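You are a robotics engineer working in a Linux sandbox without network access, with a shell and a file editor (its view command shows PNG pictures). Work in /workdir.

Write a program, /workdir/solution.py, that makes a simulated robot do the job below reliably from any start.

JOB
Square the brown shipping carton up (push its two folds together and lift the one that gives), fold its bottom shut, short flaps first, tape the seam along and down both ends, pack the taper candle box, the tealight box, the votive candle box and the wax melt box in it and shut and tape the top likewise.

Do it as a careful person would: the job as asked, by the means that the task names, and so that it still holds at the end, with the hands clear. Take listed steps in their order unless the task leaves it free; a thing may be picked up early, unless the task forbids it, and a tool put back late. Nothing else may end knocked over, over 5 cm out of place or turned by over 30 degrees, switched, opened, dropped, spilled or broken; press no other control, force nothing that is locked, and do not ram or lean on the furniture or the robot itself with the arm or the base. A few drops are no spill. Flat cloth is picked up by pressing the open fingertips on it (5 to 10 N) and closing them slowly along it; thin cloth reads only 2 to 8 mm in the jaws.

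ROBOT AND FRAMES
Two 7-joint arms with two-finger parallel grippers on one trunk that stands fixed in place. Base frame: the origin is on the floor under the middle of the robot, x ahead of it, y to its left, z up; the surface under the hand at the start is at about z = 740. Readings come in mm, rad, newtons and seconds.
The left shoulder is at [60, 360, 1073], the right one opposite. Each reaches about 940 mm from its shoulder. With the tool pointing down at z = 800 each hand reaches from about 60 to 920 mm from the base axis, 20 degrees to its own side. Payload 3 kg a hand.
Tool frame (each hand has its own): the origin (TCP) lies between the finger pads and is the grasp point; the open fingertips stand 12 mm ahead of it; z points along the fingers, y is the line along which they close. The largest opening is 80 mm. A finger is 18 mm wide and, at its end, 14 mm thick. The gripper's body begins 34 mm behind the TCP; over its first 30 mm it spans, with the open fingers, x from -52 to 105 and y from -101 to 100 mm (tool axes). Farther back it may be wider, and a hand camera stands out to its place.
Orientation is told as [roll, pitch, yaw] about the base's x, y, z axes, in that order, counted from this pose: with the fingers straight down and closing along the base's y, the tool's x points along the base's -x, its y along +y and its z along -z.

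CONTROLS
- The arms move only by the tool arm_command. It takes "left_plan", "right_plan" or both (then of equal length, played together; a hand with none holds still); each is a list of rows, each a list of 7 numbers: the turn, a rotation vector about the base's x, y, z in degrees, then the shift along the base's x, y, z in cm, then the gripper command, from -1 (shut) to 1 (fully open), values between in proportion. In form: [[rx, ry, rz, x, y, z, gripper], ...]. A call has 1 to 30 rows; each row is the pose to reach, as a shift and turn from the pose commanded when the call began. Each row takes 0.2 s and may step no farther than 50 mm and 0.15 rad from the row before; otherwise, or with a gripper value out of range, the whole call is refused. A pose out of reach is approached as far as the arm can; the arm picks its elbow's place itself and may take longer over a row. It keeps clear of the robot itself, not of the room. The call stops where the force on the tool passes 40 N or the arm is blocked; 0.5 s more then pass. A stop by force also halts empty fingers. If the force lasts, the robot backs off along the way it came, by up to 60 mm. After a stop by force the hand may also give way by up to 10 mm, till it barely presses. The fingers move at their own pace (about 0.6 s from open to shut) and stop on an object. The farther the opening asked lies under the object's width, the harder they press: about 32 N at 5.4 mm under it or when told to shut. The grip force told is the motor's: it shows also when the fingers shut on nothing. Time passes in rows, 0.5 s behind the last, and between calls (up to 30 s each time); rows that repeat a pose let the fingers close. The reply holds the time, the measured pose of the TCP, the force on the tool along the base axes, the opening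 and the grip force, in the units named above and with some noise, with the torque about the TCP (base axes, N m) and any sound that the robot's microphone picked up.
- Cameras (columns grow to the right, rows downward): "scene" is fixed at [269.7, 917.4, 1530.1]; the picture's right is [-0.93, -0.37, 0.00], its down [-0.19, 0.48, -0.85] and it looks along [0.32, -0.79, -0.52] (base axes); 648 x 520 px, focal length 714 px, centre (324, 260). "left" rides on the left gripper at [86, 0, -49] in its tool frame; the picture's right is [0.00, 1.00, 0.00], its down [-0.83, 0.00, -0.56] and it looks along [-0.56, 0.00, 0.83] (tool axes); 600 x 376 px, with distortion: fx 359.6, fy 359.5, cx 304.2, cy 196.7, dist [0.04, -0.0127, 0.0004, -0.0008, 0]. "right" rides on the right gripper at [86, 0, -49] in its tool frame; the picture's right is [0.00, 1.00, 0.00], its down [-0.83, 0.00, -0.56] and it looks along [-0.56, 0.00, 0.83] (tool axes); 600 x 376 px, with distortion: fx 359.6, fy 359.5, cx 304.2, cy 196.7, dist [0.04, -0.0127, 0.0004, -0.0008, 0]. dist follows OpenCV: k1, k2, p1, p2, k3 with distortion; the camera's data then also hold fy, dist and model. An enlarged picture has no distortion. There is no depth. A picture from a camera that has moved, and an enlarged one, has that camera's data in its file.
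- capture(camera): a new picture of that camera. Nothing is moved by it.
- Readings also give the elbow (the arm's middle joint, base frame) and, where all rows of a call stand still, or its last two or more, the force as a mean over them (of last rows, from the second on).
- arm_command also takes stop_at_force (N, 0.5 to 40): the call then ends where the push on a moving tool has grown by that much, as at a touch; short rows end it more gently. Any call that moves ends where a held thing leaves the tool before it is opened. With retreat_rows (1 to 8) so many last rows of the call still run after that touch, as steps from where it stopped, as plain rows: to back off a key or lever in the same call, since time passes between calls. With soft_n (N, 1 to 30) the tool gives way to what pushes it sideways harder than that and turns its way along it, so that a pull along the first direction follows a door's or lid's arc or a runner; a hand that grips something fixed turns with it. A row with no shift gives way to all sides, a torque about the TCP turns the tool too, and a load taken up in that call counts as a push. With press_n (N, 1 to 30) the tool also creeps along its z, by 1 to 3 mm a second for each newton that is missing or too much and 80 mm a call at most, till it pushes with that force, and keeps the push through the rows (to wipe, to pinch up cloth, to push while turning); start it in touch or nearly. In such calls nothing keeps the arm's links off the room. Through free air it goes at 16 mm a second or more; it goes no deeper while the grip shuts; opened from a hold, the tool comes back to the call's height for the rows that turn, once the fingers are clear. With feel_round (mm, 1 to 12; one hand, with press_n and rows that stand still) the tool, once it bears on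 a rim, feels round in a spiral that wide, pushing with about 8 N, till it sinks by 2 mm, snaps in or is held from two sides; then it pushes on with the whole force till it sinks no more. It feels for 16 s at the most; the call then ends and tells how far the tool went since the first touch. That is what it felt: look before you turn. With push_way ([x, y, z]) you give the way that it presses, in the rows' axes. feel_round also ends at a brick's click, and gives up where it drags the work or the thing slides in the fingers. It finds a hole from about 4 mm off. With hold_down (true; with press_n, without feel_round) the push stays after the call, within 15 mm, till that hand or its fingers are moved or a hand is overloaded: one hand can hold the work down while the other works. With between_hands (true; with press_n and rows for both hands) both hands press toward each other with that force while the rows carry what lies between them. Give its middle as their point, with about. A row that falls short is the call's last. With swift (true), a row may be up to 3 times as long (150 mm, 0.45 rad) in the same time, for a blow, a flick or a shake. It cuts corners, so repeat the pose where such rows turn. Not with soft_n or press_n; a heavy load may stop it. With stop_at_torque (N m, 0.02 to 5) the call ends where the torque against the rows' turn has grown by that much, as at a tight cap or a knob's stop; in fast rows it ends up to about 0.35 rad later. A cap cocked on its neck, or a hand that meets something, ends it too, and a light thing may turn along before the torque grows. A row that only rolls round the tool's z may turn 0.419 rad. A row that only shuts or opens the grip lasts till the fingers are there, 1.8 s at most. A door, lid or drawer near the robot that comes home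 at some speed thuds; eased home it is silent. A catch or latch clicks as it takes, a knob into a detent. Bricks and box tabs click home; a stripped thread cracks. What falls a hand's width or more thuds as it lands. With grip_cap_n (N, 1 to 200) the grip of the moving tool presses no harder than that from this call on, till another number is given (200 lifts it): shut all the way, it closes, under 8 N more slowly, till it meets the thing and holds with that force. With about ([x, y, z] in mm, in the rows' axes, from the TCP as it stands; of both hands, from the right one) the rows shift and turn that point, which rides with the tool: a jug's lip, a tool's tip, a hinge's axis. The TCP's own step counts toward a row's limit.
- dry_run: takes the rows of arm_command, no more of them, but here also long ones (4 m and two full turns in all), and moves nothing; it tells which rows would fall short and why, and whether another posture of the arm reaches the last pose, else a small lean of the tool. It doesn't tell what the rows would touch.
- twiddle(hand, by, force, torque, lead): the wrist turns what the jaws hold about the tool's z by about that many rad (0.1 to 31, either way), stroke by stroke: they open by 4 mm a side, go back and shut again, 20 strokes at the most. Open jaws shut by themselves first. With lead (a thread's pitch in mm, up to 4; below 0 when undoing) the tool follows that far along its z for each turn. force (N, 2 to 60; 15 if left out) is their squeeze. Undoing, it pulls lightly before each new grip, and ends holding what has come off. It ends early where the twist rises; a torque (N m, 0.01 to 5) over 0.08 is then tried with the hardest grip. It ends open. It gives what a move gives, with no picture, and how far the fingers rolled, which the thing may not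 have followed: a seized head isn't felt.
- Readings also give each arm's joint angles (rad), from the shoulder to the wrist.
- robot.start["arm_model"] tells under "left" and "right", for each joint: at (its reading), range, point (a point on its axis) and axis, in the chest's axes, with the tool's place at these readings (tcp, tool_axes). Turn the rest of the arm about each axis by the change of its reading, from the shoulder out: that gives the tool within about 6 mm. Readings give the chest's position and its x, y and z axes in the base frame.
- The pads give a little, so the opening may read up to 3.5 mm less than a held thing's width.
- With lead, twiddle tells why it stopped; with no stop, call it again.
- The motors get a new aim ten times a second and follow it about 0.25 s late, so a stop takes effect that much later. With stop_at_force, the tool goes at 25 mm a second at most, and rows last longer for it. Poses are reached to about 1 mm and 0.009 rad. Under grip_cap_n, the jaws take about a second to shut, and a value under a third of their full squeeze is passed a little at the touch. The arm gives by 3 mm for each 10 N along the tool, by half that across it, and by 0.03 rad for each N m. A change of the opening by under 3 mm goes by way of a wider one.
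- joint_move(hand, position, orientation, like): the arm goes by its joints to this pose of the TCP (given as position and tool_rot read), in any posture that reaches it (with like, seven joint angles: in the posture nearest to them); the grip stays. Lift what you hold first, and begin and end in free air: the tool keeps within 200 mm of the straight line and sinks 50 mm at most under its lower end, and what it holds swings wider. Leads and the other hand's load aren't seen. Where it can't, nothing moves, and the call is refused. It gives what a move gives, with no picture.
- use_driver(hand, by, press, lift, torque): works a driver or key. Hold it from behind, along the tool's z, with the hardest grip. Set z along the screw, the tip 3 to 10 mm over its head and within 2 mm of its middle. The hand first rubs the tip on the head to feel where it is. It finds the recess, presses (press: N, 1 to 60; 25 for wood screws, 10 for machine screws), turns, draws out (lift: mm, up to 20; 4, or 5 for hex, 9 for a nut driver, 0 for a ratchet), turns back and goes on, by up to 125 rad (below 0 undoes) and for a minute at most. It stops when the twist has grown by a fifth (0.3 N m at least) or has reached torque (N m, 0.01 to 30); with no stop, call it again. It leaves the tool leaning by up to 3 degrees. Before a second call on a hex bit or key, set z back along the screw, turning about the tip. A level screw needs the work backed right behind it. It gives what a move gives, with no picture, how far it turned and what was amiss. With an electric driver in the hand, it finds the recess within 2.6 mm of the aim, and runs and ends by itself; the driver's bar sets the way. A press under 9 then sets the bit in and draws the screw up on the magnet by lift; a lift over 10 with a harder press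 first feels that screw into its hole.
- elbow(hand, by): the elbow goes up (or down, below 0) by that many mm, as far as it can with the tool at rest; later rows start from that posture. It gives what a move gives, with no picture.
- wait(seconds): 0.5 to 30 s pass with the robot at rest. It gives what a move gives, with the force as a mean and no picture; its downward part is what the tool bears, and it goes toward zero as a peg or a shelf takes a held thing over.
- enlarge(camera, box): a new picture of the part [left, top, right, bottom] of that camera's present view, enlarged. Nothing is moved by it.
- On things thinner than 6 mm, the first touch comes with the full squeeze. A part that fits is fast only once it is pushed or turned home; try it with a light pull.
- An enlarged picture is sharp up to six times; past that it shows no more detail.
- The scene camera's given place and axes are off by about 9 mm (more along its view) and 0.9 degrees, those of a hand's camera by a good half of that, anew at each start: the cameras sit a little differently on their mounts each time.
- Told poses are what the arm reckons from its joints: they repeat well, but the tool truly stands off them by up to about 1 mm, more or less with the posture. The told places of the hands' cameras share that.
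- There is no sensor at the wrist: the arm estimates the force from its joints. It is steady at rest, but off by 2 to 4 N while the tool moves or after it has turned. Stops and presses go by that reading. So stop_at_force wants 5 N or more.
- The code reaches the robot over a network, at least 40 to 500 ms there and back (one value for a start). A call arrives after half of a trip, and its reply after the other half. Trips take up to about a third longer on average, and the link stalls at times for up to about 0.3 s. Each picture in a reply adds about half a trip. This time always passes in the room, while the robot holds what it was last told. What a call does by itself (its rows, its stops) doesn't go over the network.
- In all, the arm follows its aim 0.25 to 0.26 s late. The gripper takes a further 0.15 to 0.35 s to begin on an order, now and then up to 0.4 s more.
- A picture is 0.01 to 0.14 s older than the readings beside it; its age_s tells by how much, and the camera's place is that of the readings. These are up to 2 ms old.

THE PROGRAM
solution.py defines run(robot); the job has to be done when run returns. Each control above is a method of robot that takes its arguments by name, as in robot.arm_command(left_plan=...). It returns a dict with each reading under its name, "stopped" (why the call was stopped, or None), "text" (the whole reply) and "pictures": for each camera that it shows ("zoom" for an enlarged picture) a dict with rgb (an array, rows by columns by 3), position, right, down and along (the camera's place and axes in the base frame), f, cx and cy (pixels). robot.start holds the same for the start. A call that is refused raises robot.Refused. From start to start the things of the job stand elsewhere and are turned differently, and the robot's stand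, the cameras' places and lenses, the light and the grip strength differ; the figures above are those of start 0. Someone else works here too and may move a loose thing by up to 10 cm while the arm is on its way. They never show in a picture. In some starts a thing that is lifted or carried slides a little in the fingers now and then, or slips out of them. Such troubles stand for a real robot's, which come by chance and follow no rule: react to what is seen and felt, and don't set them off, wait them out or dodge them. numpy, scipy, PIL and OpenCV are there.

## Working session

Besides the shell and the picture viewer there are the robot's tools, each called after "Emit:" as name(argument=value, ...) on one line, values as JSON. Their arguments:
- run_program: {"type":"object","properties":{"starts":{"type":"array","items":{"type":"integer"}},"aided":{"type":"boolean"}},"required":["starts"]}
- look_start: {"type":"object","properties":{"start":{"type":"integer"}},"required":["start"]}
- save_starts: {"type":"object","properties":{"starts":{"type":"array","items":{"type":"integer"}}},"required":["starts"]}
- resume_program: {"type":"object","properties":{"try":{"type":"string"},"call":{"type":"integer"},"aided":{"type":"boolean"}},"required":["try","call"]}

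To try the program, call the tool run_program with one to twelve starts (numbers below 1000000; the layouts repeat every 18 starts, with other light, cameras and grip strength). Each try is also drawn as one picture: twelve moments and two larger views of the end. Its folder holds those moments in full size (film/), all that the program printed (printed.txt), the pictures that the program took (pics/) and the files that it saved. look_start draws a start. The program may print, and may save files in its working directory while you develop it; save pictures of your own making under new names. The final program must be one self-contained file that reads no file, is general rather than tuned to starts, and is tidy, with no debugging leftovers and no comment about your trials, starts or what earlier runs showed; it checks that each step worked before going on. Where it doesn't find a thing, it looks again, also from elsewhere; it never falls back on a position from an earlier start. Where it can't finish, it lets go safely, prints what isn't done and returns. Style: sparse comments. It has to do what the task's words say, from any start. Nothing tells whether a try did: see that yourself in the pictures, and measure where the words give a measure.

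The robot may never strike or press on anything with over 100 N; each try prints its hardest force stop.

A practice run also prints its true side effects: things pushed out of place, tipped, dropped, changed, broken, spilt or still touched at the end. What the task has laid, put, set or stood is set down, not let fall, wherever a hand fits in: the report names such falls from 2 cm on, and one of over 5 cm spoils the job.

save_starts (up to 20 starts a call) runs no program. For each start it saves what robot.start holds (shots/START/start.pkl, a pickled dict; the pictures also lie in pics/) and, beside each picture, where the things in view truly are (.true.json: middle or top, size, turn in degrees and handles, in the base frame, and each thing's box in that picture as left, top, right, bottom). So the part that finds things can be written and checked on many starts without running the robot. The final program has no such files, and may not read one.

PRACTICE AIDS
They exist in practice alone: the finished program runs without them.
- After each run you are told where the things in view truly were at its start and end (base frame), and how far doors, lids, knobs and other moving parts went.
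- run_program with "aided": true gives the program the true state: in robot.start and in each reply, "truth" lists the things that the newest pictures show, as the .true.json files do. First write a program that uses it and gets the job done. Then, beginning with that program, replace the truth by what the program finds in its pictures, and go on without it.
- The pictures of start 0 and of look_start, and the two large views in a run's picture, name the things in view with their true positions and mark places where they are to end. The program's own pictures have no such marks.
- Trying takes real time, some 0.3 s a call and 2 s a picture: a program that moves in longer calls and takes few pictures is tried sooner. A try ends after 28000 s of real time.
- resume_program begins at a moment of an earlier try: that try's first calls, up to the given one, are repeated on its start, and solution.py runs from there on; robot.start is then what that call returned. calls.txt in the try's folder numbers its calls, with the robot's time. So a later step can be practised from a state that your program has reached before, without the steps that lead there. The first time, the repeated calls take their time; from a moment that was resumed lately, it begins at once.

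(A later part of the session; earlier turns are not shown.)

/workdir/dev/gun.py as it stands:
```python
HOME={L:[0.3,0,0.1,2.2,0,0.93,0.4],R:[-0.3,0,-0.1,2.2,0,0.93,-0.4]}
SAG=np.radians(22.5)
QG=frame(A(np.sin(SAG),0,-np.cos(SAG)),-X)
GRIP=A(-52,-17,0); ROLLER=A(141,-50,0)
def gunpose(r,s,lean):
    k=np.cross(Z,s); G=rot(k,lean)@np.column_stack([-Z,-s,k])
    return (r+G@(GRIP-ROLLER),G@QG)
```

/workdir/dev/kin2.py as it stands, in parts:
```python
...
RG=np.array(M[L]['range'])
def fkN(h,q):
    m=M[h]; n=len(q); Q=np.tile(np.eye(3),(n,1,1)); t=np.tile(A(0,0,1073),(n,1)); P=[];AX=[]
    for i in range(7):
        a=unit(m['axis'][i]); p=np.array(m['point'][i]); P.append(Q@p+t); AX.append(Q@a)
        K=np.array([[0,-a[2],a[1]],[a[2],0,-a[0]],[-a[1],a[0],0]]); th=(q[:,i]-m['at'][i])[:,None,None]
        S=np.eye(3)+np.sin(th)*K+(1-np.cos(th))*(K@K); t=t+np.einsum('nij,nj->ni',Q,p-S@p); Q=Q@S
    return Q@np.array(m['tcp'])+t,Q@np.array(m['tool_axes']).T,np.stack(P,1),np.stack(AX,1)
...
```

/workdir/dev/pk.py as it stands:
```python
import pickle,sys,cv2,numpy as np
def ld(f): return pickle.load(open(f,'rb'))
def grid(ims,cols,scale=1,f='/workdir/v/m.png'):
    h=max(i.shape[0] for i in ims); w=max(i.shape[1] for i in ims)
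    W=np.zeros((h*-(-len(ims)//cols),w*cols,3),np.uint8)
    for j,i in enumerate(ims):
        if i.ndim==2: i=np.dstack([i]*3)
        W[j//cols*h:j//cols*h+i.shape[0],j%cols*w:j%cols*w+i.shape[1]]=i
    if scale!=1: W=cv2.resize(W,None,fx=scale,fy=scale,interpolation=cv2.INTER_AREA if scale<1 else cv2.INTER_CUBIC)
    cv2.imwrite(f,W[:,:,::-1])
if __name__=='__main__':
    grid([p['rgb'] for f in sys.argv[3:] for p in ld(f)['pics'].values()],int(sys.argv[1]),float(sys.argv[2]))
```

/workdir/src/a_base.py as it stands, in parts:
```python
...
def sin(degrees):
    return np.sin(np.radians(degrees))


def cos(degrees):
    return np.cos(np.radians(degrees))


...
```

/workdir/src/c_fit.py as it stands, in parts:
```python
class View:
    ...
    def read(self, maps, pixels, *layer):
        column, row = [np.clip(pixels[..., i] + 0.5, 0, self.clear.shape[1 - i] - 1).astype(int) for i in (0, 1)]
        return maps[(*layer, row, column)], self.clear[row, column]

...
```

```bash
cd /workdir; ls runs/058_start4 | tr '\n' ' '; python3 dev/pk.py 2 0.9 runs/058_start4/look_249_*.pkl runs/058_start13/look_242_*.pkl; for s in 13 15; do grep -E "^(19[5-9]|20[0-9]|21[0-9]) " runs/058_start$s/log.txt | awk '{k=$2$3$4$5} k!=p[$2]{print} {p[$2]=k}' | sed 's/\.0,/,/g; s/\.0\]/]/g'; echo; done
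```

```text
calls.txt dbg.txt film film.png log.txt look_005_survey.pkl look_009_survey.pkl look_013_survey.pkl look_017_survey.pkl look_021_see_carton.pkl look_026_square.pkl look_066_see_carton.pkl look_070_turn_lying.pkl look_087_see_carton.pkl look_096_stand_up.pkl look_114_see_carton.pkl look_120_fold_short_flaps.pkl look_130_see_carton.pkl look_135_fold_long_flap.pkl look_148_see_carton.pkl look_152_fold_long_flap.pkl look_160_see_carton.pkl look_169_find.pkl look_172_take_gun.pkl look_176_held_gun.pkl look_179_held_gun.pkl look_183_held_gun.pkl look_193_tape.pkl look_198_held_gun.pkl look_203_held_gun.pkl look_211_held_gun.pkl look_231_held_gun.pkl look_245_see_carton.pkl look_249_taped.pkl look_255_see_carton.pkl look_259_turn_over.pkl look_290_see_carton.pkl look_298_find.pkl look_304_pick.pkl look_311_pack.pkl look_319_in_carton.pkl look_324_see_carton.pkl look_328_find.pkl look_331_pick.pkl look_347_see_carton.pkl look_351_find.pkl pics printed.txt solution.py state_0.pkl state_114.pkl state_130.pkl state_148.pkl state_160.pkl state_17.pkl state_245.pkl state_249.pkl state_290.pkl state_319.pkl state_328.pkl state_338.pkl state_351.pkl state_66.pkl 196 l [390, -33, 1098] [0.3, -1.07, -1.32] [-5.7, -1.7, -6.4] [-0.38, -1.06, 1.22, 2.62, 2.2, 0.82, -1.67] [-155, 191, 1252] 24.2
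196 r [605, 94, 943] [-0, -0.52, 2.87] [3.3, 2.5, 14.7] [0.6, 0.91, -0.02, 1, 0.4, 1.59, -2.36] [309, -193, 1202] 63.5
197 l [388, -34, 1099] [0, -1.09, -1.06] [0.8, 3, -5.2] [-0.37, -1.01, 1.18, 2.63, 2.16, 0.86, -1.58] [-146, 199, 1268] 22.0
198 l [408, -22, 1132] [0.06, -1.1, -1.11] [-8.5, 2, -3.3] [-0.4, -0.98, 1.1, 2.59, 2.07, 0.89, -1.59] [-135, 199, 1280] 22.0
198 r [605, 93, 943] [-0, -0.52, 2.87] [2.5, 3.2, 15.9] [0.6, 0.91, -0.02, 1, 0.4, 1.6, -2.36] [310, -193, 1202] 63.5
199 l [409, -22, 1131] [0.06, -1.1, -1.11] [-8.2, 2.4, -3.8] [-0.4, -0.98, 1.1, 2.59, 2.07, 0.89, -1.59] [-135, 198, 1280] 22.0
201 l [454, 5, 1118] [0.15, -1.14, -1.21] [-21.8, 0.7, -6.3] [-0.56, -0.9, 1.13, 2.57, 2.13, 0.97, -1.79] [-92, 178, 1297] 28.2
201 r [606, 92, 943] [-0, -0.52, 2.87] [1.1, 2.3, 16.2] [0.59, 0.91, -0.02, 1, 0.4, 1.6, -2.36] [310, -194, 1202] 63.5
202 l [461, 8, 1120] [0.02, -1.12, -1.07] [1.2, 3.6, 1.6] [-0.57, -0.88, 1.12, 2.56, 2.09, 0.97, -1.72] [-85, 179, 1303] 22.3
202 r [626, -146, 981] [-0, -0.44, 2.08] [0.6, 0.2, 0.3] [0.46, 0.34, -0.23, 1.86, 0.56, 1.14, -2.13] [230, -297, 1344] 63.9
203 l [598, 86, 1121] [-0.75, -0.99, -0.4] [1.1, -0.1, 6.9] [-1.18, -0.39, 1.37, 2.24, 1.77, 1.15, -1.58] [96, 233, 1372] 22.0
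203 r [626, -146, 982] [0, -0.44, 2.09] [-0.7, -0.4, 1.1] [0.46, 0.34, -0.23, 1.86, 0.55, 1.15, -2.13] [231, -297, 1344] 63.9
204 l [713, 151, 1098] [-1.11, -0.74, -0.12] [0.9, 1.2, 2.7] [-2.13, -0.61, 1.98, 1.84, 1.83, 1.57, -1.28] [234, 223, 1313] 22.0
205 l [714, 151, 1098] [-1.11, -0.74, -0.12] [-0.1, 1.7, 3.3] [-2.13, -0.61, 1.98, 1.84, 1.82, 1.57, -1.28] [234, 223, 1313] 22.0
205 r [511, -15, 962] [0, -0.44, 2.09] [1, -0.8, 1.8] [0.64, 0.2, -0.09, 2.12, 0.6, 0.89, -1.94] [180, -280, 1366] 63.9
206 l [713, 151, 1098] [-1.11, -0.74, -0.12] [1.9, 2.9, 2.3] [-2.12, -0.61, 1.98, 1.84, 1.83, 1.57, -1.28] [234, 223, 1313] 22.0
206 r [511, -15, 944] [-0, -0.44, 2.09] [-4.8, -3.2, 15.9] [0.63, 0.24, -0.08, 2.13, 0.62, 0.86, -1.96] [188, -275, 1361] 63.9
209 l [760, 178, 1059] [-1.19, -0.61, -0.09] [5.3, 0.4, -5.1] [-2.39, -0.81, 2.11, 1.61, 1.89, 1.72, -1.14] [296, 235, 1261] 22.0
209 r [511, -15, 943] [-0, -0.44, 2.09] [-5.1, -3, 17.4] [0.63, 0.24, -0.08, 2.13, 0.62, 0.86, -1.96] [188, -275, 1361] 63.9
210 l [758, 177, 1022] [-1.19, -0.61, -0.09] [-0.7, 1.7, -6.2] [-2.41, -0.85, 2.15, 1.63, 1.92, 1.72, -1.19] [305, 233, 1248] 22.0
210 r [510, -15, 943] [-0, -0.44, 2.1] [-6.2, -2.7, 17.3] [0.63, 0.24, -0.08, 2.13, 0.62, 0.87, -1.97] [188, -274, 1361] 64.2
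211 l [757, 178, 991] [-1.19, -0.61, -0.09] [2, -0.7, -5.6] [-2.42, -0.89, 2.18, 1.63, 1.94, 1.72, -1.23] [312, 230, 1234] 22.0
211 r [511, -15, 943] [-0, -0.44, 2.1] [-6.6, -3.2, 17] [0.63, 0.24, -0.08, 2.13, 0.62, 0.86, -1.97] [188, -274, 1361] 64.2
212 l [733, 168, 1016] [-1.01, -0.79, -0.21] [12.6, 7.5, -0.4] [-2.24, -0.78, 2.06, 1.79, 1.9, 1.61, -1.43] [273, 208, 1269] 22.0
212 r [510, -15, 943] [0, -0.44, 2.1] [-8.2, -2.8, 17.2] [0.63, 0.24, -0.08, 2.13, 0.62, 0.87, -1.97] [188, -275, 1361] 63.9
213 l [730, 162, 1012] [-1.03, -0.78, -0.17] [14.3, 7.3, 3.3] [-2.22, -0.78, 2.06, 1.81, 1.92, 1.58, -1.42] [269, 205, 1271] 22.0
213 r [510, -15, 944] [0, -0.44, 2.09] [-8.9, -5.6, 18.3] [0.63, 0.23, -0.08, 2.13, 0.62, 0.86, -1.97] [188, -275, 1361] 64.2
214 l [713, 154, 1025] [-0.9, -0.88, -0.27] [19.8, 13, 8.7] [-2.09, -0.71, 1.99, 1.91, 1.91, 1.49, -1.54] [241, 196, 1290] 22.0
214 r [509, -16, 943] [0, -0.44, 2.09] [-10.3, -6.3, 17.4] [0.63, 0.23, -0.08, 2.13, 0.62, 0.86, -1.97] [187, -275, 1362] 63.5
215 l [725, 154, 1150] [-0.82, -0.92, -0.35] [2.4, 2.1, -6.3] [-2.02, -0.6, 1.85, 1.78, 1.75, 1.48, -1.38] [216, 218, 1322] 22.0
215 r [511, -15, 943] [-0, -0.44, 2.09] [-4.4, -1.7, 17.2] [0.63, 0.24, -0.08, 2.13, 0.62, 0.86, -1.97] [188, -275, 1361] 63.9
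216 l [728, 161, 1153] [-0.78, -0.93, -0.39] [1.3, -0.8, -4.6] [-2.02, -0.6, 1.84, 1.77, 1.74, 1.48, -1.4] [217, 218, 1322] 22.0
217 l [729, 161, 1154] [-0.78, -0.93, -0.38] [1.1, 1.5, -5] [-2.03, -0.6, 1.84, 1.77, 1.74, 1.48, -1.39] [218, 218, 1321] 22.0
217 r [511, -15, 976] [0, -0.44, 2.09] [0.5, 0.4, 2.9] [0.62, 0.18, -0.08, 2.12, 0.58, 0.92, -1.92] [175, -285, 1369] 63.9
218 l [730, 161, 1153] [-0.78, -0.93, -0.38] [0.9, 1.7, -6.3] [-2.03, -0.6, 1.84, 1.77, 1.74, 1.48, -1.39] [218, 218, 1321] 22.0
218 r [511, -15, 1081] [0, -0.44, 2.09] [0, -1.9, 0.1] [0.61, 0.05, -0.08, 2.01, 0.49, 1.13, -1.78] [145, -309, 1384] 63.9
219 l [730, 162, 1153] [-0.78, -0.93, -0.38] [2, 1, -6.5] [-2.03, -0.6, 1.84, 1.77, 1.74, 1.48, -1.39] [218, 218, 1321] 22.0
219 r [516, -80, 1085] [0, -0.34, 1.59] [-0.3, -0.8, 0.8] [0.56, -0.12, -0.09, 2.22, 0.37, 0.92, -1.32] [102, -342, 1396] 63.9

195 l [320, -43, 1063] [-0.01, -1.1, -1.14] [0.4, 3.3, -2.5] [-0.15, -1, 1.2, 2.74, 2.28, 0.82, -1.66] [-176, 246, 1267] 21.8
195 r [560, 71, 974] [-0, -0.17, -2.86] [-2.4, 0.4, 5.9] [0.81, 0.53, -0.14, 1.55, 0.15, 1.23, -2.8] [227, -202, 1305] 80.0
196 l [320, -44, 1063] [-0, -1.1, -1.14] [0.2, 3, -2.6] [-0.15, -1, 1.2, 2.74, 2.28, 0.82, -1.66] [-176, 246, 1268] 21.8
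196 r [568, 70, 943] [0, -0.52, 2.78] [-1.5, -0.2, 14.6] [0.69, 0.69, -0.15, 1.39, 0.51, 1.43, -2.38] [270, -201, 1266] 63.6
199 l [342, -34, 1098] [0.32, -1.08, -1.44] [-6.6, 0.1, -3.2] [-0.19, -1.06, 1.14, 2.71, 2.18, 0.81, -1.71] [-180, 237, 1257] 24.2
199 r [569, 71, 943] [0, -0.52, 2.78] [3.3, 1.5, 14.1] [0.69, 0.69, -0.15, 1.38, 0.5, 1.43, -2.38] [271, -201, 1265] 63.6
200 l [340, -35, 1099] [0.01, -1.1, -1.15] [1.1, 2.6, -2.8] [-0.17, -1, 1.09, 2.71, 2.14, 0.85, -1.62] [-169, 246, 1277] 21.8
200 r [569, 70, 943] [-0, -0.52, 2.78] [1.6, 0.2, 12.7] [0.69, 0.69, -0.14, 1.39, 0.5, 1.43, -2.38] [271, -201, 1265] 64.0
201 l [364, -24, 1130] [0, -1.1, -1.15] [-0.6, 2.3, -1.4] [-0.22, -0.97, 1, 2.67, 2.02, 0.89, -1.59] [-156, 241, 1287] 21.8
202 l [364, -24, 1131] [0.01, -1.1, -1.15] [-0.4, 1.9, -1.5] [-0.22, -0.97, 1, 2.67, 2.02, 0.89, -1.59] [-156, 241, 1287] 21.8
204 l [413, -2, 1119] [0.09, -1.13, -1.24] [-11.6, 2.4, -2] [-0.38, -0.87, 1.02, 2.64, 2.07, 0.96, -1.79] [-113, 215, 1309] 22.6
205 l [416, -0, 1120] [0.02, -1.12, -1.17] [0.2, 3.1, 4.2] [-0.38, -0.86, 1.02, 2.63, 2.05, 0.97, -1.76] [-109, 216, 1312] 22.6
205 r [566, -170, 981] [-0, -0.44, 1.99] [0.3, 0.1, -1.8] [0.57, 0.14, -0.34, 2.14, 0.57, 1.02, -2.09] [178, -317, 1375] 64.0
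206 l [560, 64, 1121] [-0.76, -1, -0.48] [-1, 1, 6.5] [-0.84, -0.26, 1.12, 2.3, 1.68, 1.07, -1.62] [84, 275, 1387] 21.8
207 l [681, 118, 1098] [-1.11, -0.74, -0.2] [-0.8, 0.9, 4.6] [-0.75, 0.46, 1.03, 1.92, 1.1, 0.89, -1.24] [239, 431, 1337] 21.8
208 r [464, -29, 961] [0, -0.44, 1.99] [-0.9, -0.4, 2.4] [0.74, 0.07, -0.14, 2.32, 0.64, 0.78, -1.87] [144, -300, 1383] 64.0
209 l [681, 119, 1098] [-1.11, -0.75, -0.2] [-0.7, 1.8, 4] [-0.75, 0.46, 1.03, 1.92, 1.1, 0.89, -1.24] [239, 430, 1337] 21.8
209 r [464, -29, 943] [-0, -0.44, 1.99] [-4.8, -2.1, 14.5] [0.73, 0.1, -0.14, 2.33, 0.68, 0.75, -1.91] [152, -292, 1379] 64.0
212 l [730, 141, 1059] [-1.22, -0.62, -0.14] [2, 2.2, -2.5] [-0.64, 0.68, 0.91, 1.72, 0.97, 0.96, -1.1] [290, 450, 1287] 21.8
213 l [729, 141, 1022] [-1.22, -0.62, -0.14] [0.4, 2.3, -2.8] [-0.62, 0.74, 0.88, 1.73, 0.96, 0.94, -1.15] [302, 453, 1272] 22.2
214 l [728, 140, 991] [-1.22, -0.62, -0.14] [0.9, 2.3, -1.5] [-0.6, 0.79, 0.86, 1.73, 0.96, 0.91, -1.19] [312, 456, 1258] 22.2
215 l [704, 132, 1015] [-1.03, -0.8, -0.26] [14.4, 7.5, 4] [-0.66, 0.64, 0.94, 1.88, 1.03, 0.78, -1.39] [281, 448, 1297] 22.2
215 r [463, -29, 943] [0, -0.44, 2] [-9.2, -2.7, 16.9] [0.73, 0.1, -0.14, 2.33, 0.68, 0.76, -1.91] [152, -293, 1379] 64.0
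216 l [687, 127, 1030] [-0.88, -0.91, -0.37] [23.5, 11.8, 13.5] [-0.72, 0.56, 1.02, 1.97, 1.1, 0.7, -1.54] [259, 441, 1319] 22.2
216 r [462, -29, 943] [0, -0.44, 2] [-11.7, -2.6, 17.6] [0.73, 0.1, -0.14, 2.33, 0.68, 0.76, -1.91] [151, -293, 1379] 63.6
217 l [677, 117, 1020] [-0.94, -0.89, -0.32] [17.2, 12.5, 11] [-0.73, 0.58, 1.05, 2, 1.12, 0.68, -1.55] [263, 446, 1314] 22.2
217 r [463, -30, 944] [0, -0.44, 1.99] [-11, -4, 19.3] [0.73, 0.1, -0.14, 2.33, 0.68, 0.76, -1.91] [151, -293, 1379] 64.4
218 l [689, 117, 1147] [-0.87, -0.94, -0.4] [0.4, 2.8, -3.8] [-0.78, 0.37, 1.08, 1.89, 1.08, 0.84, -1.35] [217, 413, 1354] 21.8
218 r [464, -29, 943] [-0, -0.44, 1.99] [-5.2, -1.4, 16.6] [0.73, 0.1, -0.14, 2.33, 0.68, 0.75, -1.91] [152, -292, 1379] 64.0
219 l [699, 127, 1154] [-0.82, -0.95, -0.44] [0.2, 1.2, -2.7] [-0.77, 0.37, 1.06, 1.86, 1.04, 0.84, -1.34] [219, 414, 1353] 21.8
Traceback (most recent call last):
  File "/workdir/dev/pk.py", line 12, in <module>
    grid([p['rgb'] for f in sys.argv[3:] for p in ld(f)['pics'].values()],int(sys.argv[1]),float(sys.argv[2]))
                                                  ~~^^^
  File "/workdir/dev/pk.py", line 2, in ld
    def ld(f): return pickle.load(open(f,'rb'))
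                                  ~~~~^^^^^^^^
FileNotFoundError: [Errno 2] No such file or directory: 'runs/058_start13/look_242_*.pkl'
```

View /workdir/v/m.png

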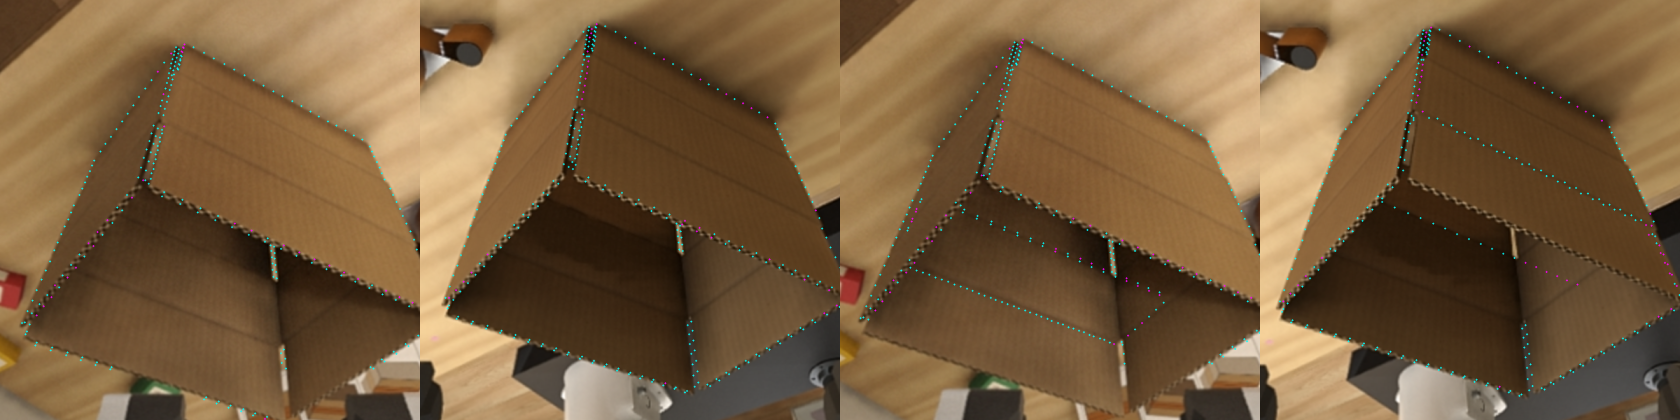

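```bash
cd /workdir; ls runs/058_start13 | tr '\n' ' '; ls runs/058_start13/pics | tail -12 | tr '\n' ' '; python3 dev/pk.py 3 0.8 runs/058_start4/look_249_*.pkl runs/058_start13/look_2[45]*see*.pkl
```

```text
calls.txt dbg.txt film film.png log.txt look_007_survey.pkl look_011_survey.pkl look_015_survey.pkl look_019_survey.pkl look_023_see_carton.pkl look_027_square.pkl look_066_see_carton.pkl look_070_turn_lying.pkl look_087_see_carton.pkl look_096_stand_up.pkl look_112_see_carton.pkl look_118_fold_short_flaps.pkl look_126_see_carton.pkl look_131_fold_long_flap.pkl look_145_see_carton.pkl look_149_fold_long_flap.pkl look_157_see_carton.pkl look_165_find.pkl look_168_take_gun.pkl look_172_held_gun.pkl look_175_held_gun.pkl look_179_held_gun.pkl look_190_tape.pkl look_195_held_gun.pkl look_200_held_gun.pkl look_208_held_gun.pkl look_228_held_gun.pkl look_241_see_carton.pkl look_259_see_carton.pkl pics printed.txt solution.py state_0.pkl state_112.pkl state_126.pkl state_145.pkl state_157.pkl state_19.pkl state_242.pkl state_251.pkl state_259.pkl state_66.pkl 246_left.json 246_left.png 268_left.json 268_left.png 280_left.json 280_left.png 281_right.json 281_right.png 300_left.json 300_left.png 301_right.json 301_right.png 
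```

View /workdir/v/m.png

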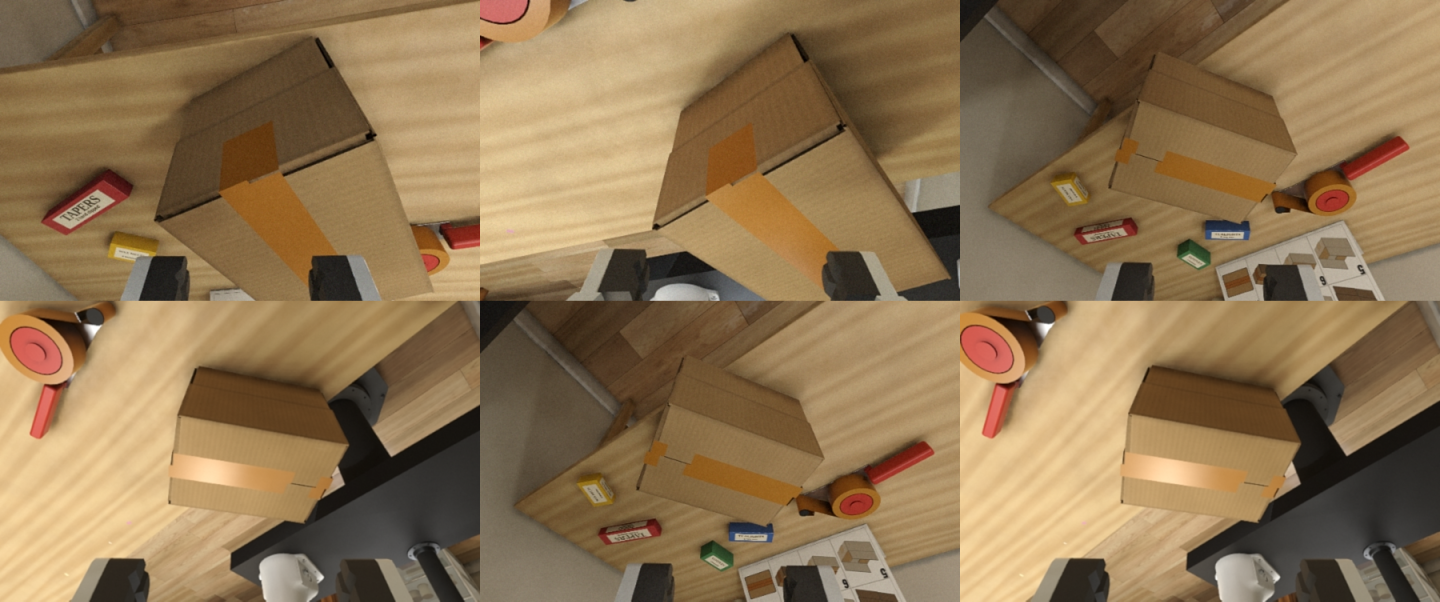

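```bash
cd /workdir; cat dev/kin.py | head -20; cat > /tmp/t.py <<'E'
exec(open('/workdir/dev/kin2.py').read())
np.set_printoptions(precision=0,suppress=True,linewidth=200)
print(np.round(RG*57.3).T)
def loc(h,q,pts):
    t,S,P,AX=fkN(h,np.array([q])); P,AX=P[0],AX[0]
    z=AX[4]*np.sign(AX[4]@(P[5]-P[3])); y=AX[5]*np.sign(AX[5][1]); x=np.cross(y,z)
    W=P[5]+y*((P[4]-P[5])@y)
    print('tcp',t[0],'W',W,'E',P[3],'y',(y*100),'x',x*100)
    return (pts-W)@np.array([x,y,z]).T
def outline(c,yaw,z):
    a=np.radians(yaw); s=np.array([np.cos(a),np.sin(a),0]); k=np.array([-s[1],s[0],0])
    return np.array([np.r_[c,z]+s*u+k*v for u,v in [(40,-88),(80,-88),(118,-88),(123,-80),(123,-40),(123,0)]])
print(loc(R,[0.33, 1.28, 0.2, 0.86, -0.02, 0.68, -1.28],outline((489,22),22,929)))
def handle(c,yaw,along,up):
    a=np.radians(yaw); s=np.array([np.cos(a),np.sin(a),0]); k=np.array([-s[1],s[0],0])
    return np.array([np.r_[c,927]+s*(along-33+10)-k*16+np.array([0,0,up+z]) for z in (180,220,260,294)])
print(loc(R,[0.6, 0.91, -0.02, 1, 0.4, 1.6, -2.36],handle((536,54),30,-112,24)))
print(loc(R,[0.69, 0.69, -0.14, 1.39, 0.5, 1.43, -2.38],handle((496,37),24,-55,12)))
E
python3 /tmp/t.py; for s in 2 15; do grep -E "^(27[6-9]|28[0-9]) l" runs/058_start$s/log.txt | awk '{k=$2$3$4$5} k!=p[$2]{print} {p[$2]=k}' | sed 's/\.0,/,/g; s/\.0\]/]/g'; echo; done;  grep -E "^(25[6-9]|26[0-7]|28[2-9]) " runs/058_start4/log.txt | awk '{k=$2$3$4$5} k!=p[$2]{print} {p[$2]=k}' | sed 's/\.0,/,/g; s/\.0\]/]/g'
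```

```text
import pickle, numpy as np
exec(open('/workdir/dev/lib0.py').read())
M=pickle.load(open('/workdir/shots/0/start.pkl','rb'))['arm_model']
def rod(a,t):
    K=np.array([[0,-a[2],a[1]],[a[2],0,-a[0]],[-a[1],a[0],0]]); return np.eye(3)+np.sin(t)*K+(1-np.cos(t))*K@K
def fk(h,q):
    m=M[h]; Q=np.eye(3); t=A(0,0,1073); P=[];AX=[]
    for i in range(7):
        a=unit(m['axis'][i]); p=np.array(m['point'][i]); P.append(Q@p+t); AX.append(Q@a)
        S=rod(a,q[i]-m['at'][i]); t=t+Q@(p-S@p); Q=Q@S
    return Q@np.array(m['tcp'])+t,Q@np.array(m['tool_axes']).T,np.array(P),np.array(AX)
def ik(h,p,Q,q,it=60,mid=0.05):
    q=np.array(q,float); rg=np.array(M[h]['range'])
    for k in range(it):
        t,S,P,AX=fk(h,q); e=np.r_[(p-t)/300,Rot.from_matrix(Q@S.T).as_rotvec()]
        J=np.vstack([np.cross(AX,t-P).T/300,AX.T]); Ji=J.T@np.linalg.inv(J@J.T+1e-3*np.eye(6))
        x=(q-rg.mean(1))/(rg[:,1]-rg[:,0])*2
        dq=Ji@e-(mid if k<it*0.7 else 0)*(np.eye(7)-Ji@J)@(x**5); q=np.clip(q+dq*min(1,0.3/max(1e-9,abs(dq).max())),rg[:,0],rg[:,1])
    return q,np.linalg.norm(e)
[[-164.  -99. -164.    6. -164.  -33. -209.]
 [ 164.   99.  164.  174.  164.  179.  119.]]
tcp [822.  10. 788.] W [695. -76. 953.] E [ 363. -239. 1086.] y [-38.  91.  17.] x [-55.  -7. -83.]
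[[ 92.  76. -75.]
 [ 71.  75. -41.]
 [ 50.  75.  -9.]
 [ 49.  82.  -4.]
 [ 54. 122.  -0.]
 [ 60. 161.   4.]]
tcp [601.  96. 941.] W [ 633.   23. 1152.] E [ 309. -192. 1202.] y [-41.  84.  35.] x [-46.  14. -87.]
[[ 107.   34. -182.]
 [  72.   48. -195.]
 [  37.   62. -208.]
 [   7.   74. -220.]]
tcp [567.  70. 940.] W [ 591.   -3. 1152.] E [ 271. -201. 1265.] y [-31.  89.  34.] x [-58.  11. -81.]
[[ 118.   32. -108.]
 [  86.   45. -127.]
 [  54.   59. -146.]
 [  26.   71. -163.]]
276 l [437, 129, 818] [-0.01, 1.22, 2.02] [2.5, 8.3, -3.6] [1.91, -1.62, -2.15, 2.8, -0.11, -0.54, 1.24] [229, 633, 1014] 80.1
277 l [427, 148, 818] [-0.01, 1.22, 2.03] [6.5, -1.2, -3.3] [1.82, -1.59, -2.18, 2.84, -0.12, -0.49, 1.22] [204, 648, 1020] 80.1
278 l [388, 228, 1053] [-0.01, 0.34, 2.02] [4.7, 2.1, -5.3] [0.15, -0.74, 0.15, 2.85, 0.48, 0.84, 2.01] [-93, 371, 1361] 80.1
279 l [388, 227, 1082] [-0.01, 0.35, 2.02] [4.9, -0.4, -2.7] [0.06, -0.79, 0.22, 2.79, 0.52, 0.95, 1.99] [-108, 351, 1353] 80.1
280 l [377, 217, 1092] [-0.01, 0.27, 2.62] [3.9, 0.9, -3.3] [-1.03, -1.72, 0.87, 2.68, 1.24, 1.87, 2.07] [-52, 53, 1078] 80.1

276 l [422, 117, 819] [0.02, 1.22, 2.12] [-4.9, 5.6, -1.6] [0.89, 0.35, -0.48, 2.75, 2.49, 1.26, 0.18] [201, 245, 1344] 80.0
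277 l [422, 118, 818] [0.02, 1.22, 2.12] [-4.9, 6.3, -1.5] [0.89, 0.36, -0.48, 2.75, 2.49, 1.26, 0.18] [202, 243, 1343] 80.0
278 l [422, 117, 817] [0.02, 1.22, 2.12] [-4, 6.3, -1.1] [0.89, 0.36, -0.47, 2.75, 2.5, 1.27, 0.18] [203, 243, 1342] 80.0
279 l [422, 118, 816] [0.01, 1.22, 2.11] [-4.7, 5.9, 0.4] [0.89, 0.37, -0.47, 2.75, 2.49, 1.27, 0.18] [203, 242, 1342] 80.0
280 l [422, 117, 816] [0.01, 1.23, 2.11] [-4.4, 6.6, 0.8] [0.89, 0.37, -0.47, 2.75, 2.5, 1.27, 0.18] [204, 242, 1341] 80.0
282 l [412, 136, 816] [0.02, 1.23, 2.12] [0.9, -1.1, -1.6] [0.86, 0.36, -0.49, 2.8, 2.46, 1.31, 0.16] [205, 249, 1344] 80.0
283 l [367, 212, 1051] [0, 0.35, 2.11] [2.2, -0.2, -1.2] [-0.04, -0.87, 0.41, 2.88, 0.71, 0.93, 2] [-131, 320, 1335] 80.0
284 l [367, 212, 1080] [0, 0.35, 2.11] [0.5, -1, -0.4] [-0.13, -0.93, 0.46, 2.82, 0.73, 1.06, 1.98] [-143, 296, 1321] 80.0
285 l [366, 212, 1080] [0, 0.35, 2.11] [-0.5, -0.8, -0.5] [-0.04, -0.9, 0.37, 2.83, 0.65, 1.01, 2.04] [-139, 323, 1330] 80.0
286 l [359, 204, 1087] [-0, 0.3, 2.55] [0.2, 0.5, -0.1] [-0.9, -1.7, 0.87, 2.74, 1.23, 1.81, 2.07] [-91, 70, 1086] 80.0

256 l [437, 156, 1040] [-0, -0.52, -1.19] [-0.3, 0.7, 0] [0.81, -0.51, -0.39, 2.76, 0.36, 0.49, -1.05] [23, 445, 1386] 79.9
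256 r [542, -108, 1041] [-0, -0.52, 1.95] [-1, 1.2, 0.2] [0.24, 0.04, 0.09, 2.13, 0.6, 1.08, -1.94] [151, -330, 1385] 79.9
257 l [436, 156, 1041] [-0, -0.52, -1.19] [0.1, 1.1, -0.6] [0.81, -0.51, -0.39, 2.76, 0.36, 0.49, -1.05] [23, 445, 1386] 79.9
257 r [542, -109, 1040] [-0, -0.52, 1.96] [-1, -0.6, -0.1] [0.24, 0.04, 0.09, 2.13, 0.6, 1.08, -1.94] [151, -330, 1385] 79.9
260 l [443, 138, 864] [0.01, -1.08, -1.2] [-1.6, 0.3, -0.5] [1.9, -1.41, -1.83, 2.83, 0.46, -0.45, -2.09] [238, 632, 1103] 79.9
260 r [536, -90, 864] [-0.01, -1.08, 1.96] [-2.1, -2.7, 0.5] [0.16, 0.51, 0.08, 2.08, 1.15, 1.21, -2.55] [282, -318, 1308] 79.9
261 r [535, -90, 864] [-0, -1.08, 1.96] [-1.8, -2.9, 0.5] [0.16, 0.51, 0.08, 2.08, 1.15, 1.2, -2.55] [282, -318, 1309] 79.9
262 l [450, 120, 864] [0, -1.08, -1.19] [-2.1, 3.6, -0.4] [1.98, -1.43, -1.83, 2.79, 0.45, -0.49, -2.06] [259, 618, 1096] 79.9
262 r [528, -72, 863] [-0, -1.08, 1.96] [-1, -4.8, 0.5] [0.18, 0.51, 0.1, 2.09, 1.17, 1.18, -2.54] [280, -312, 1310] 79.9
263 l [451, 119, 864] [0, -1.08, -1.19] [-3.3, 7.4, -1.2] [1.98, -1.43, -1.83, 2.79, 0.45, -0.5, -2.06] [260, 617, 1096] 79.9
264 l [452, 119, 864] [0, -1.08, -1.19] [-4.5, 8.8, -1.1] [1.98, -1.43, -1.83, 2.79, 0.45, -0.49, -2.06] [260, 617, 1096] 79.9
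264 r [529, -73, 864] [-0, -1.08, 1.96] [1.1, -9.8, -1.4] [0.18, 0.51, 0.1, 2.09, 1.18, 1.18, -2.54] [280, -313, 1309] 79.9
265 l [451, 119, 864] [0, -1.08, -1.19] [-4.4, 10.4, -0.8] [1.98, -1.43, -1.83, 2.79, 0.45, -0.5, -2.06] [260, 617, 1096] 79.9
266 l [453, 117, 980] [-1.57, 0.21, 0.39] [-2.7, 8.4, 0.5] [1.72, -1.72, -1.87, 2.89, -0.09, -0.31, -0.04] [185, 653, 1001] 79.9
266 r [528, -70, 980] [1.57, 0.21, 0.38] [3.1, -10.9, 1.9] [0.06, 0.47, 0.1, 2.06, 1.36, 1.66, -0.75] [275, -338, 1318] 79.9
267 l [452, 119, 828] [-0.02, 1.22, 1.93] [0.6, 6, 1.8] [1.93, -1.57, -2.08, 2.76, -0.02, -0.42, 1.22] [238, 631, 1033] 79.9
267 r [529, -72, 828] [0.01, 1.22, -1.18] [2, -8.5, 5] [0.19, 0.65, 0.04, 2.02, 1.26, 1.31, 0.49] [311, -307, 1275] 79.9
282 l [452, 119, 816] [-0.01, 1.23, 1.94] [-0.3, 7.6, 6.7] [1.93, -1.6, -2.1, 2.74, -0.04, -0.41, 1.2] [237, 630, 1023] 79.9
282 r [529, -72, 817] [0.01, 1.23, -1.18] [2.2, -6.5, 9.5] [0.22, 0.68, 0.02, 2, 1.28, 1.32, 0.47] [316, -302, 1268] 79.9
283 l [443, 138, 815] [-0.02, 1.22, 1.94] [4.4, -3, 4] [1.85, -1.57, -2.13, 2.78, -0.04, -0.37, 1.18] [214, 644, 1029] 79.9
283 r [535, -91, 814] [0.01, 1.22, -1.18] [-2.3, 2.3, 3.6] [0.19, 0.69, 0, 1.99, 1.25, 1.34, 0.47] [319, -309, 1265] 79.9
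284 l [410, 219, 1052] [-0.01, 0.35, 1.95] [2.8, -3.5, 0.5] [0.4, -0.63, -0.1, 2.79, 0.29, 0.77, 2.08] [-48, 415, 1376] 79.9
284 r [568, -172, 1051] [0, 0.35, -1.19] [-0.5, 1.1, 3.1] [0.37, 0.03, -0.11, 2.09, 0.39, 1.1, 1.25] [149, -336, 1386] 79.9
285 l [410, 219, 1081] [-0.01, 0.35, 1.95] [2.2, -3.7, 0.7] [0.34, -0.67, -0.05, 2.74, 0.3, 0.86, 2.08] [-63, 408, 1372] 79.9
285 r [568, -172, 1079] [-0, 0.35, -1.19] [-0.6, 0, 3.2] [0.36, 0, -0.12, 2.05, 0.38, 1.16, 1.27] [141, -339, 1389] 79.9
286 l [350, 168, 1120] [-0, 0.06, 0.24] [0.1, -0.7, -0.4] [0.65, -0.64, -0.08, 2.54, 0, 1.28, 0.83] [-33, 439, 1376] 79.9
286 r [628, -120, 1119] [0, 0.07, 1.29] [-0.8, 0.1, 2.2] [0.34, 0.21, 0.08, 1.66, -0.08, 1.32, -0.85] [196, -305, 1365] 79.9
287 l [320, 143, 1139] [-0, -0.07, -0.62] [0.4, 1.1, 0.6] [0.87, -0.76, -0.14, 2.58, -0.11, 1.24, 0.18] [-33, 489, 1358] 79.9
287 r [658, -94, 1138] [0, -0.07, 2.53] [-1.2, -0.6, -0.1] [0.22, 0.34, 0.21, 1.44, -0.01, 1.4, -2.1] [233, -302, 1344] 79.9
288 l [320, 142, 1139] [-0, -0.07, -0.62] [0.2, 1, 0.2] [0.87, -0.76, -0.14, 2.58, -0.11, 1.24, 0.18] [-33, 489, 1359] 79.9
```

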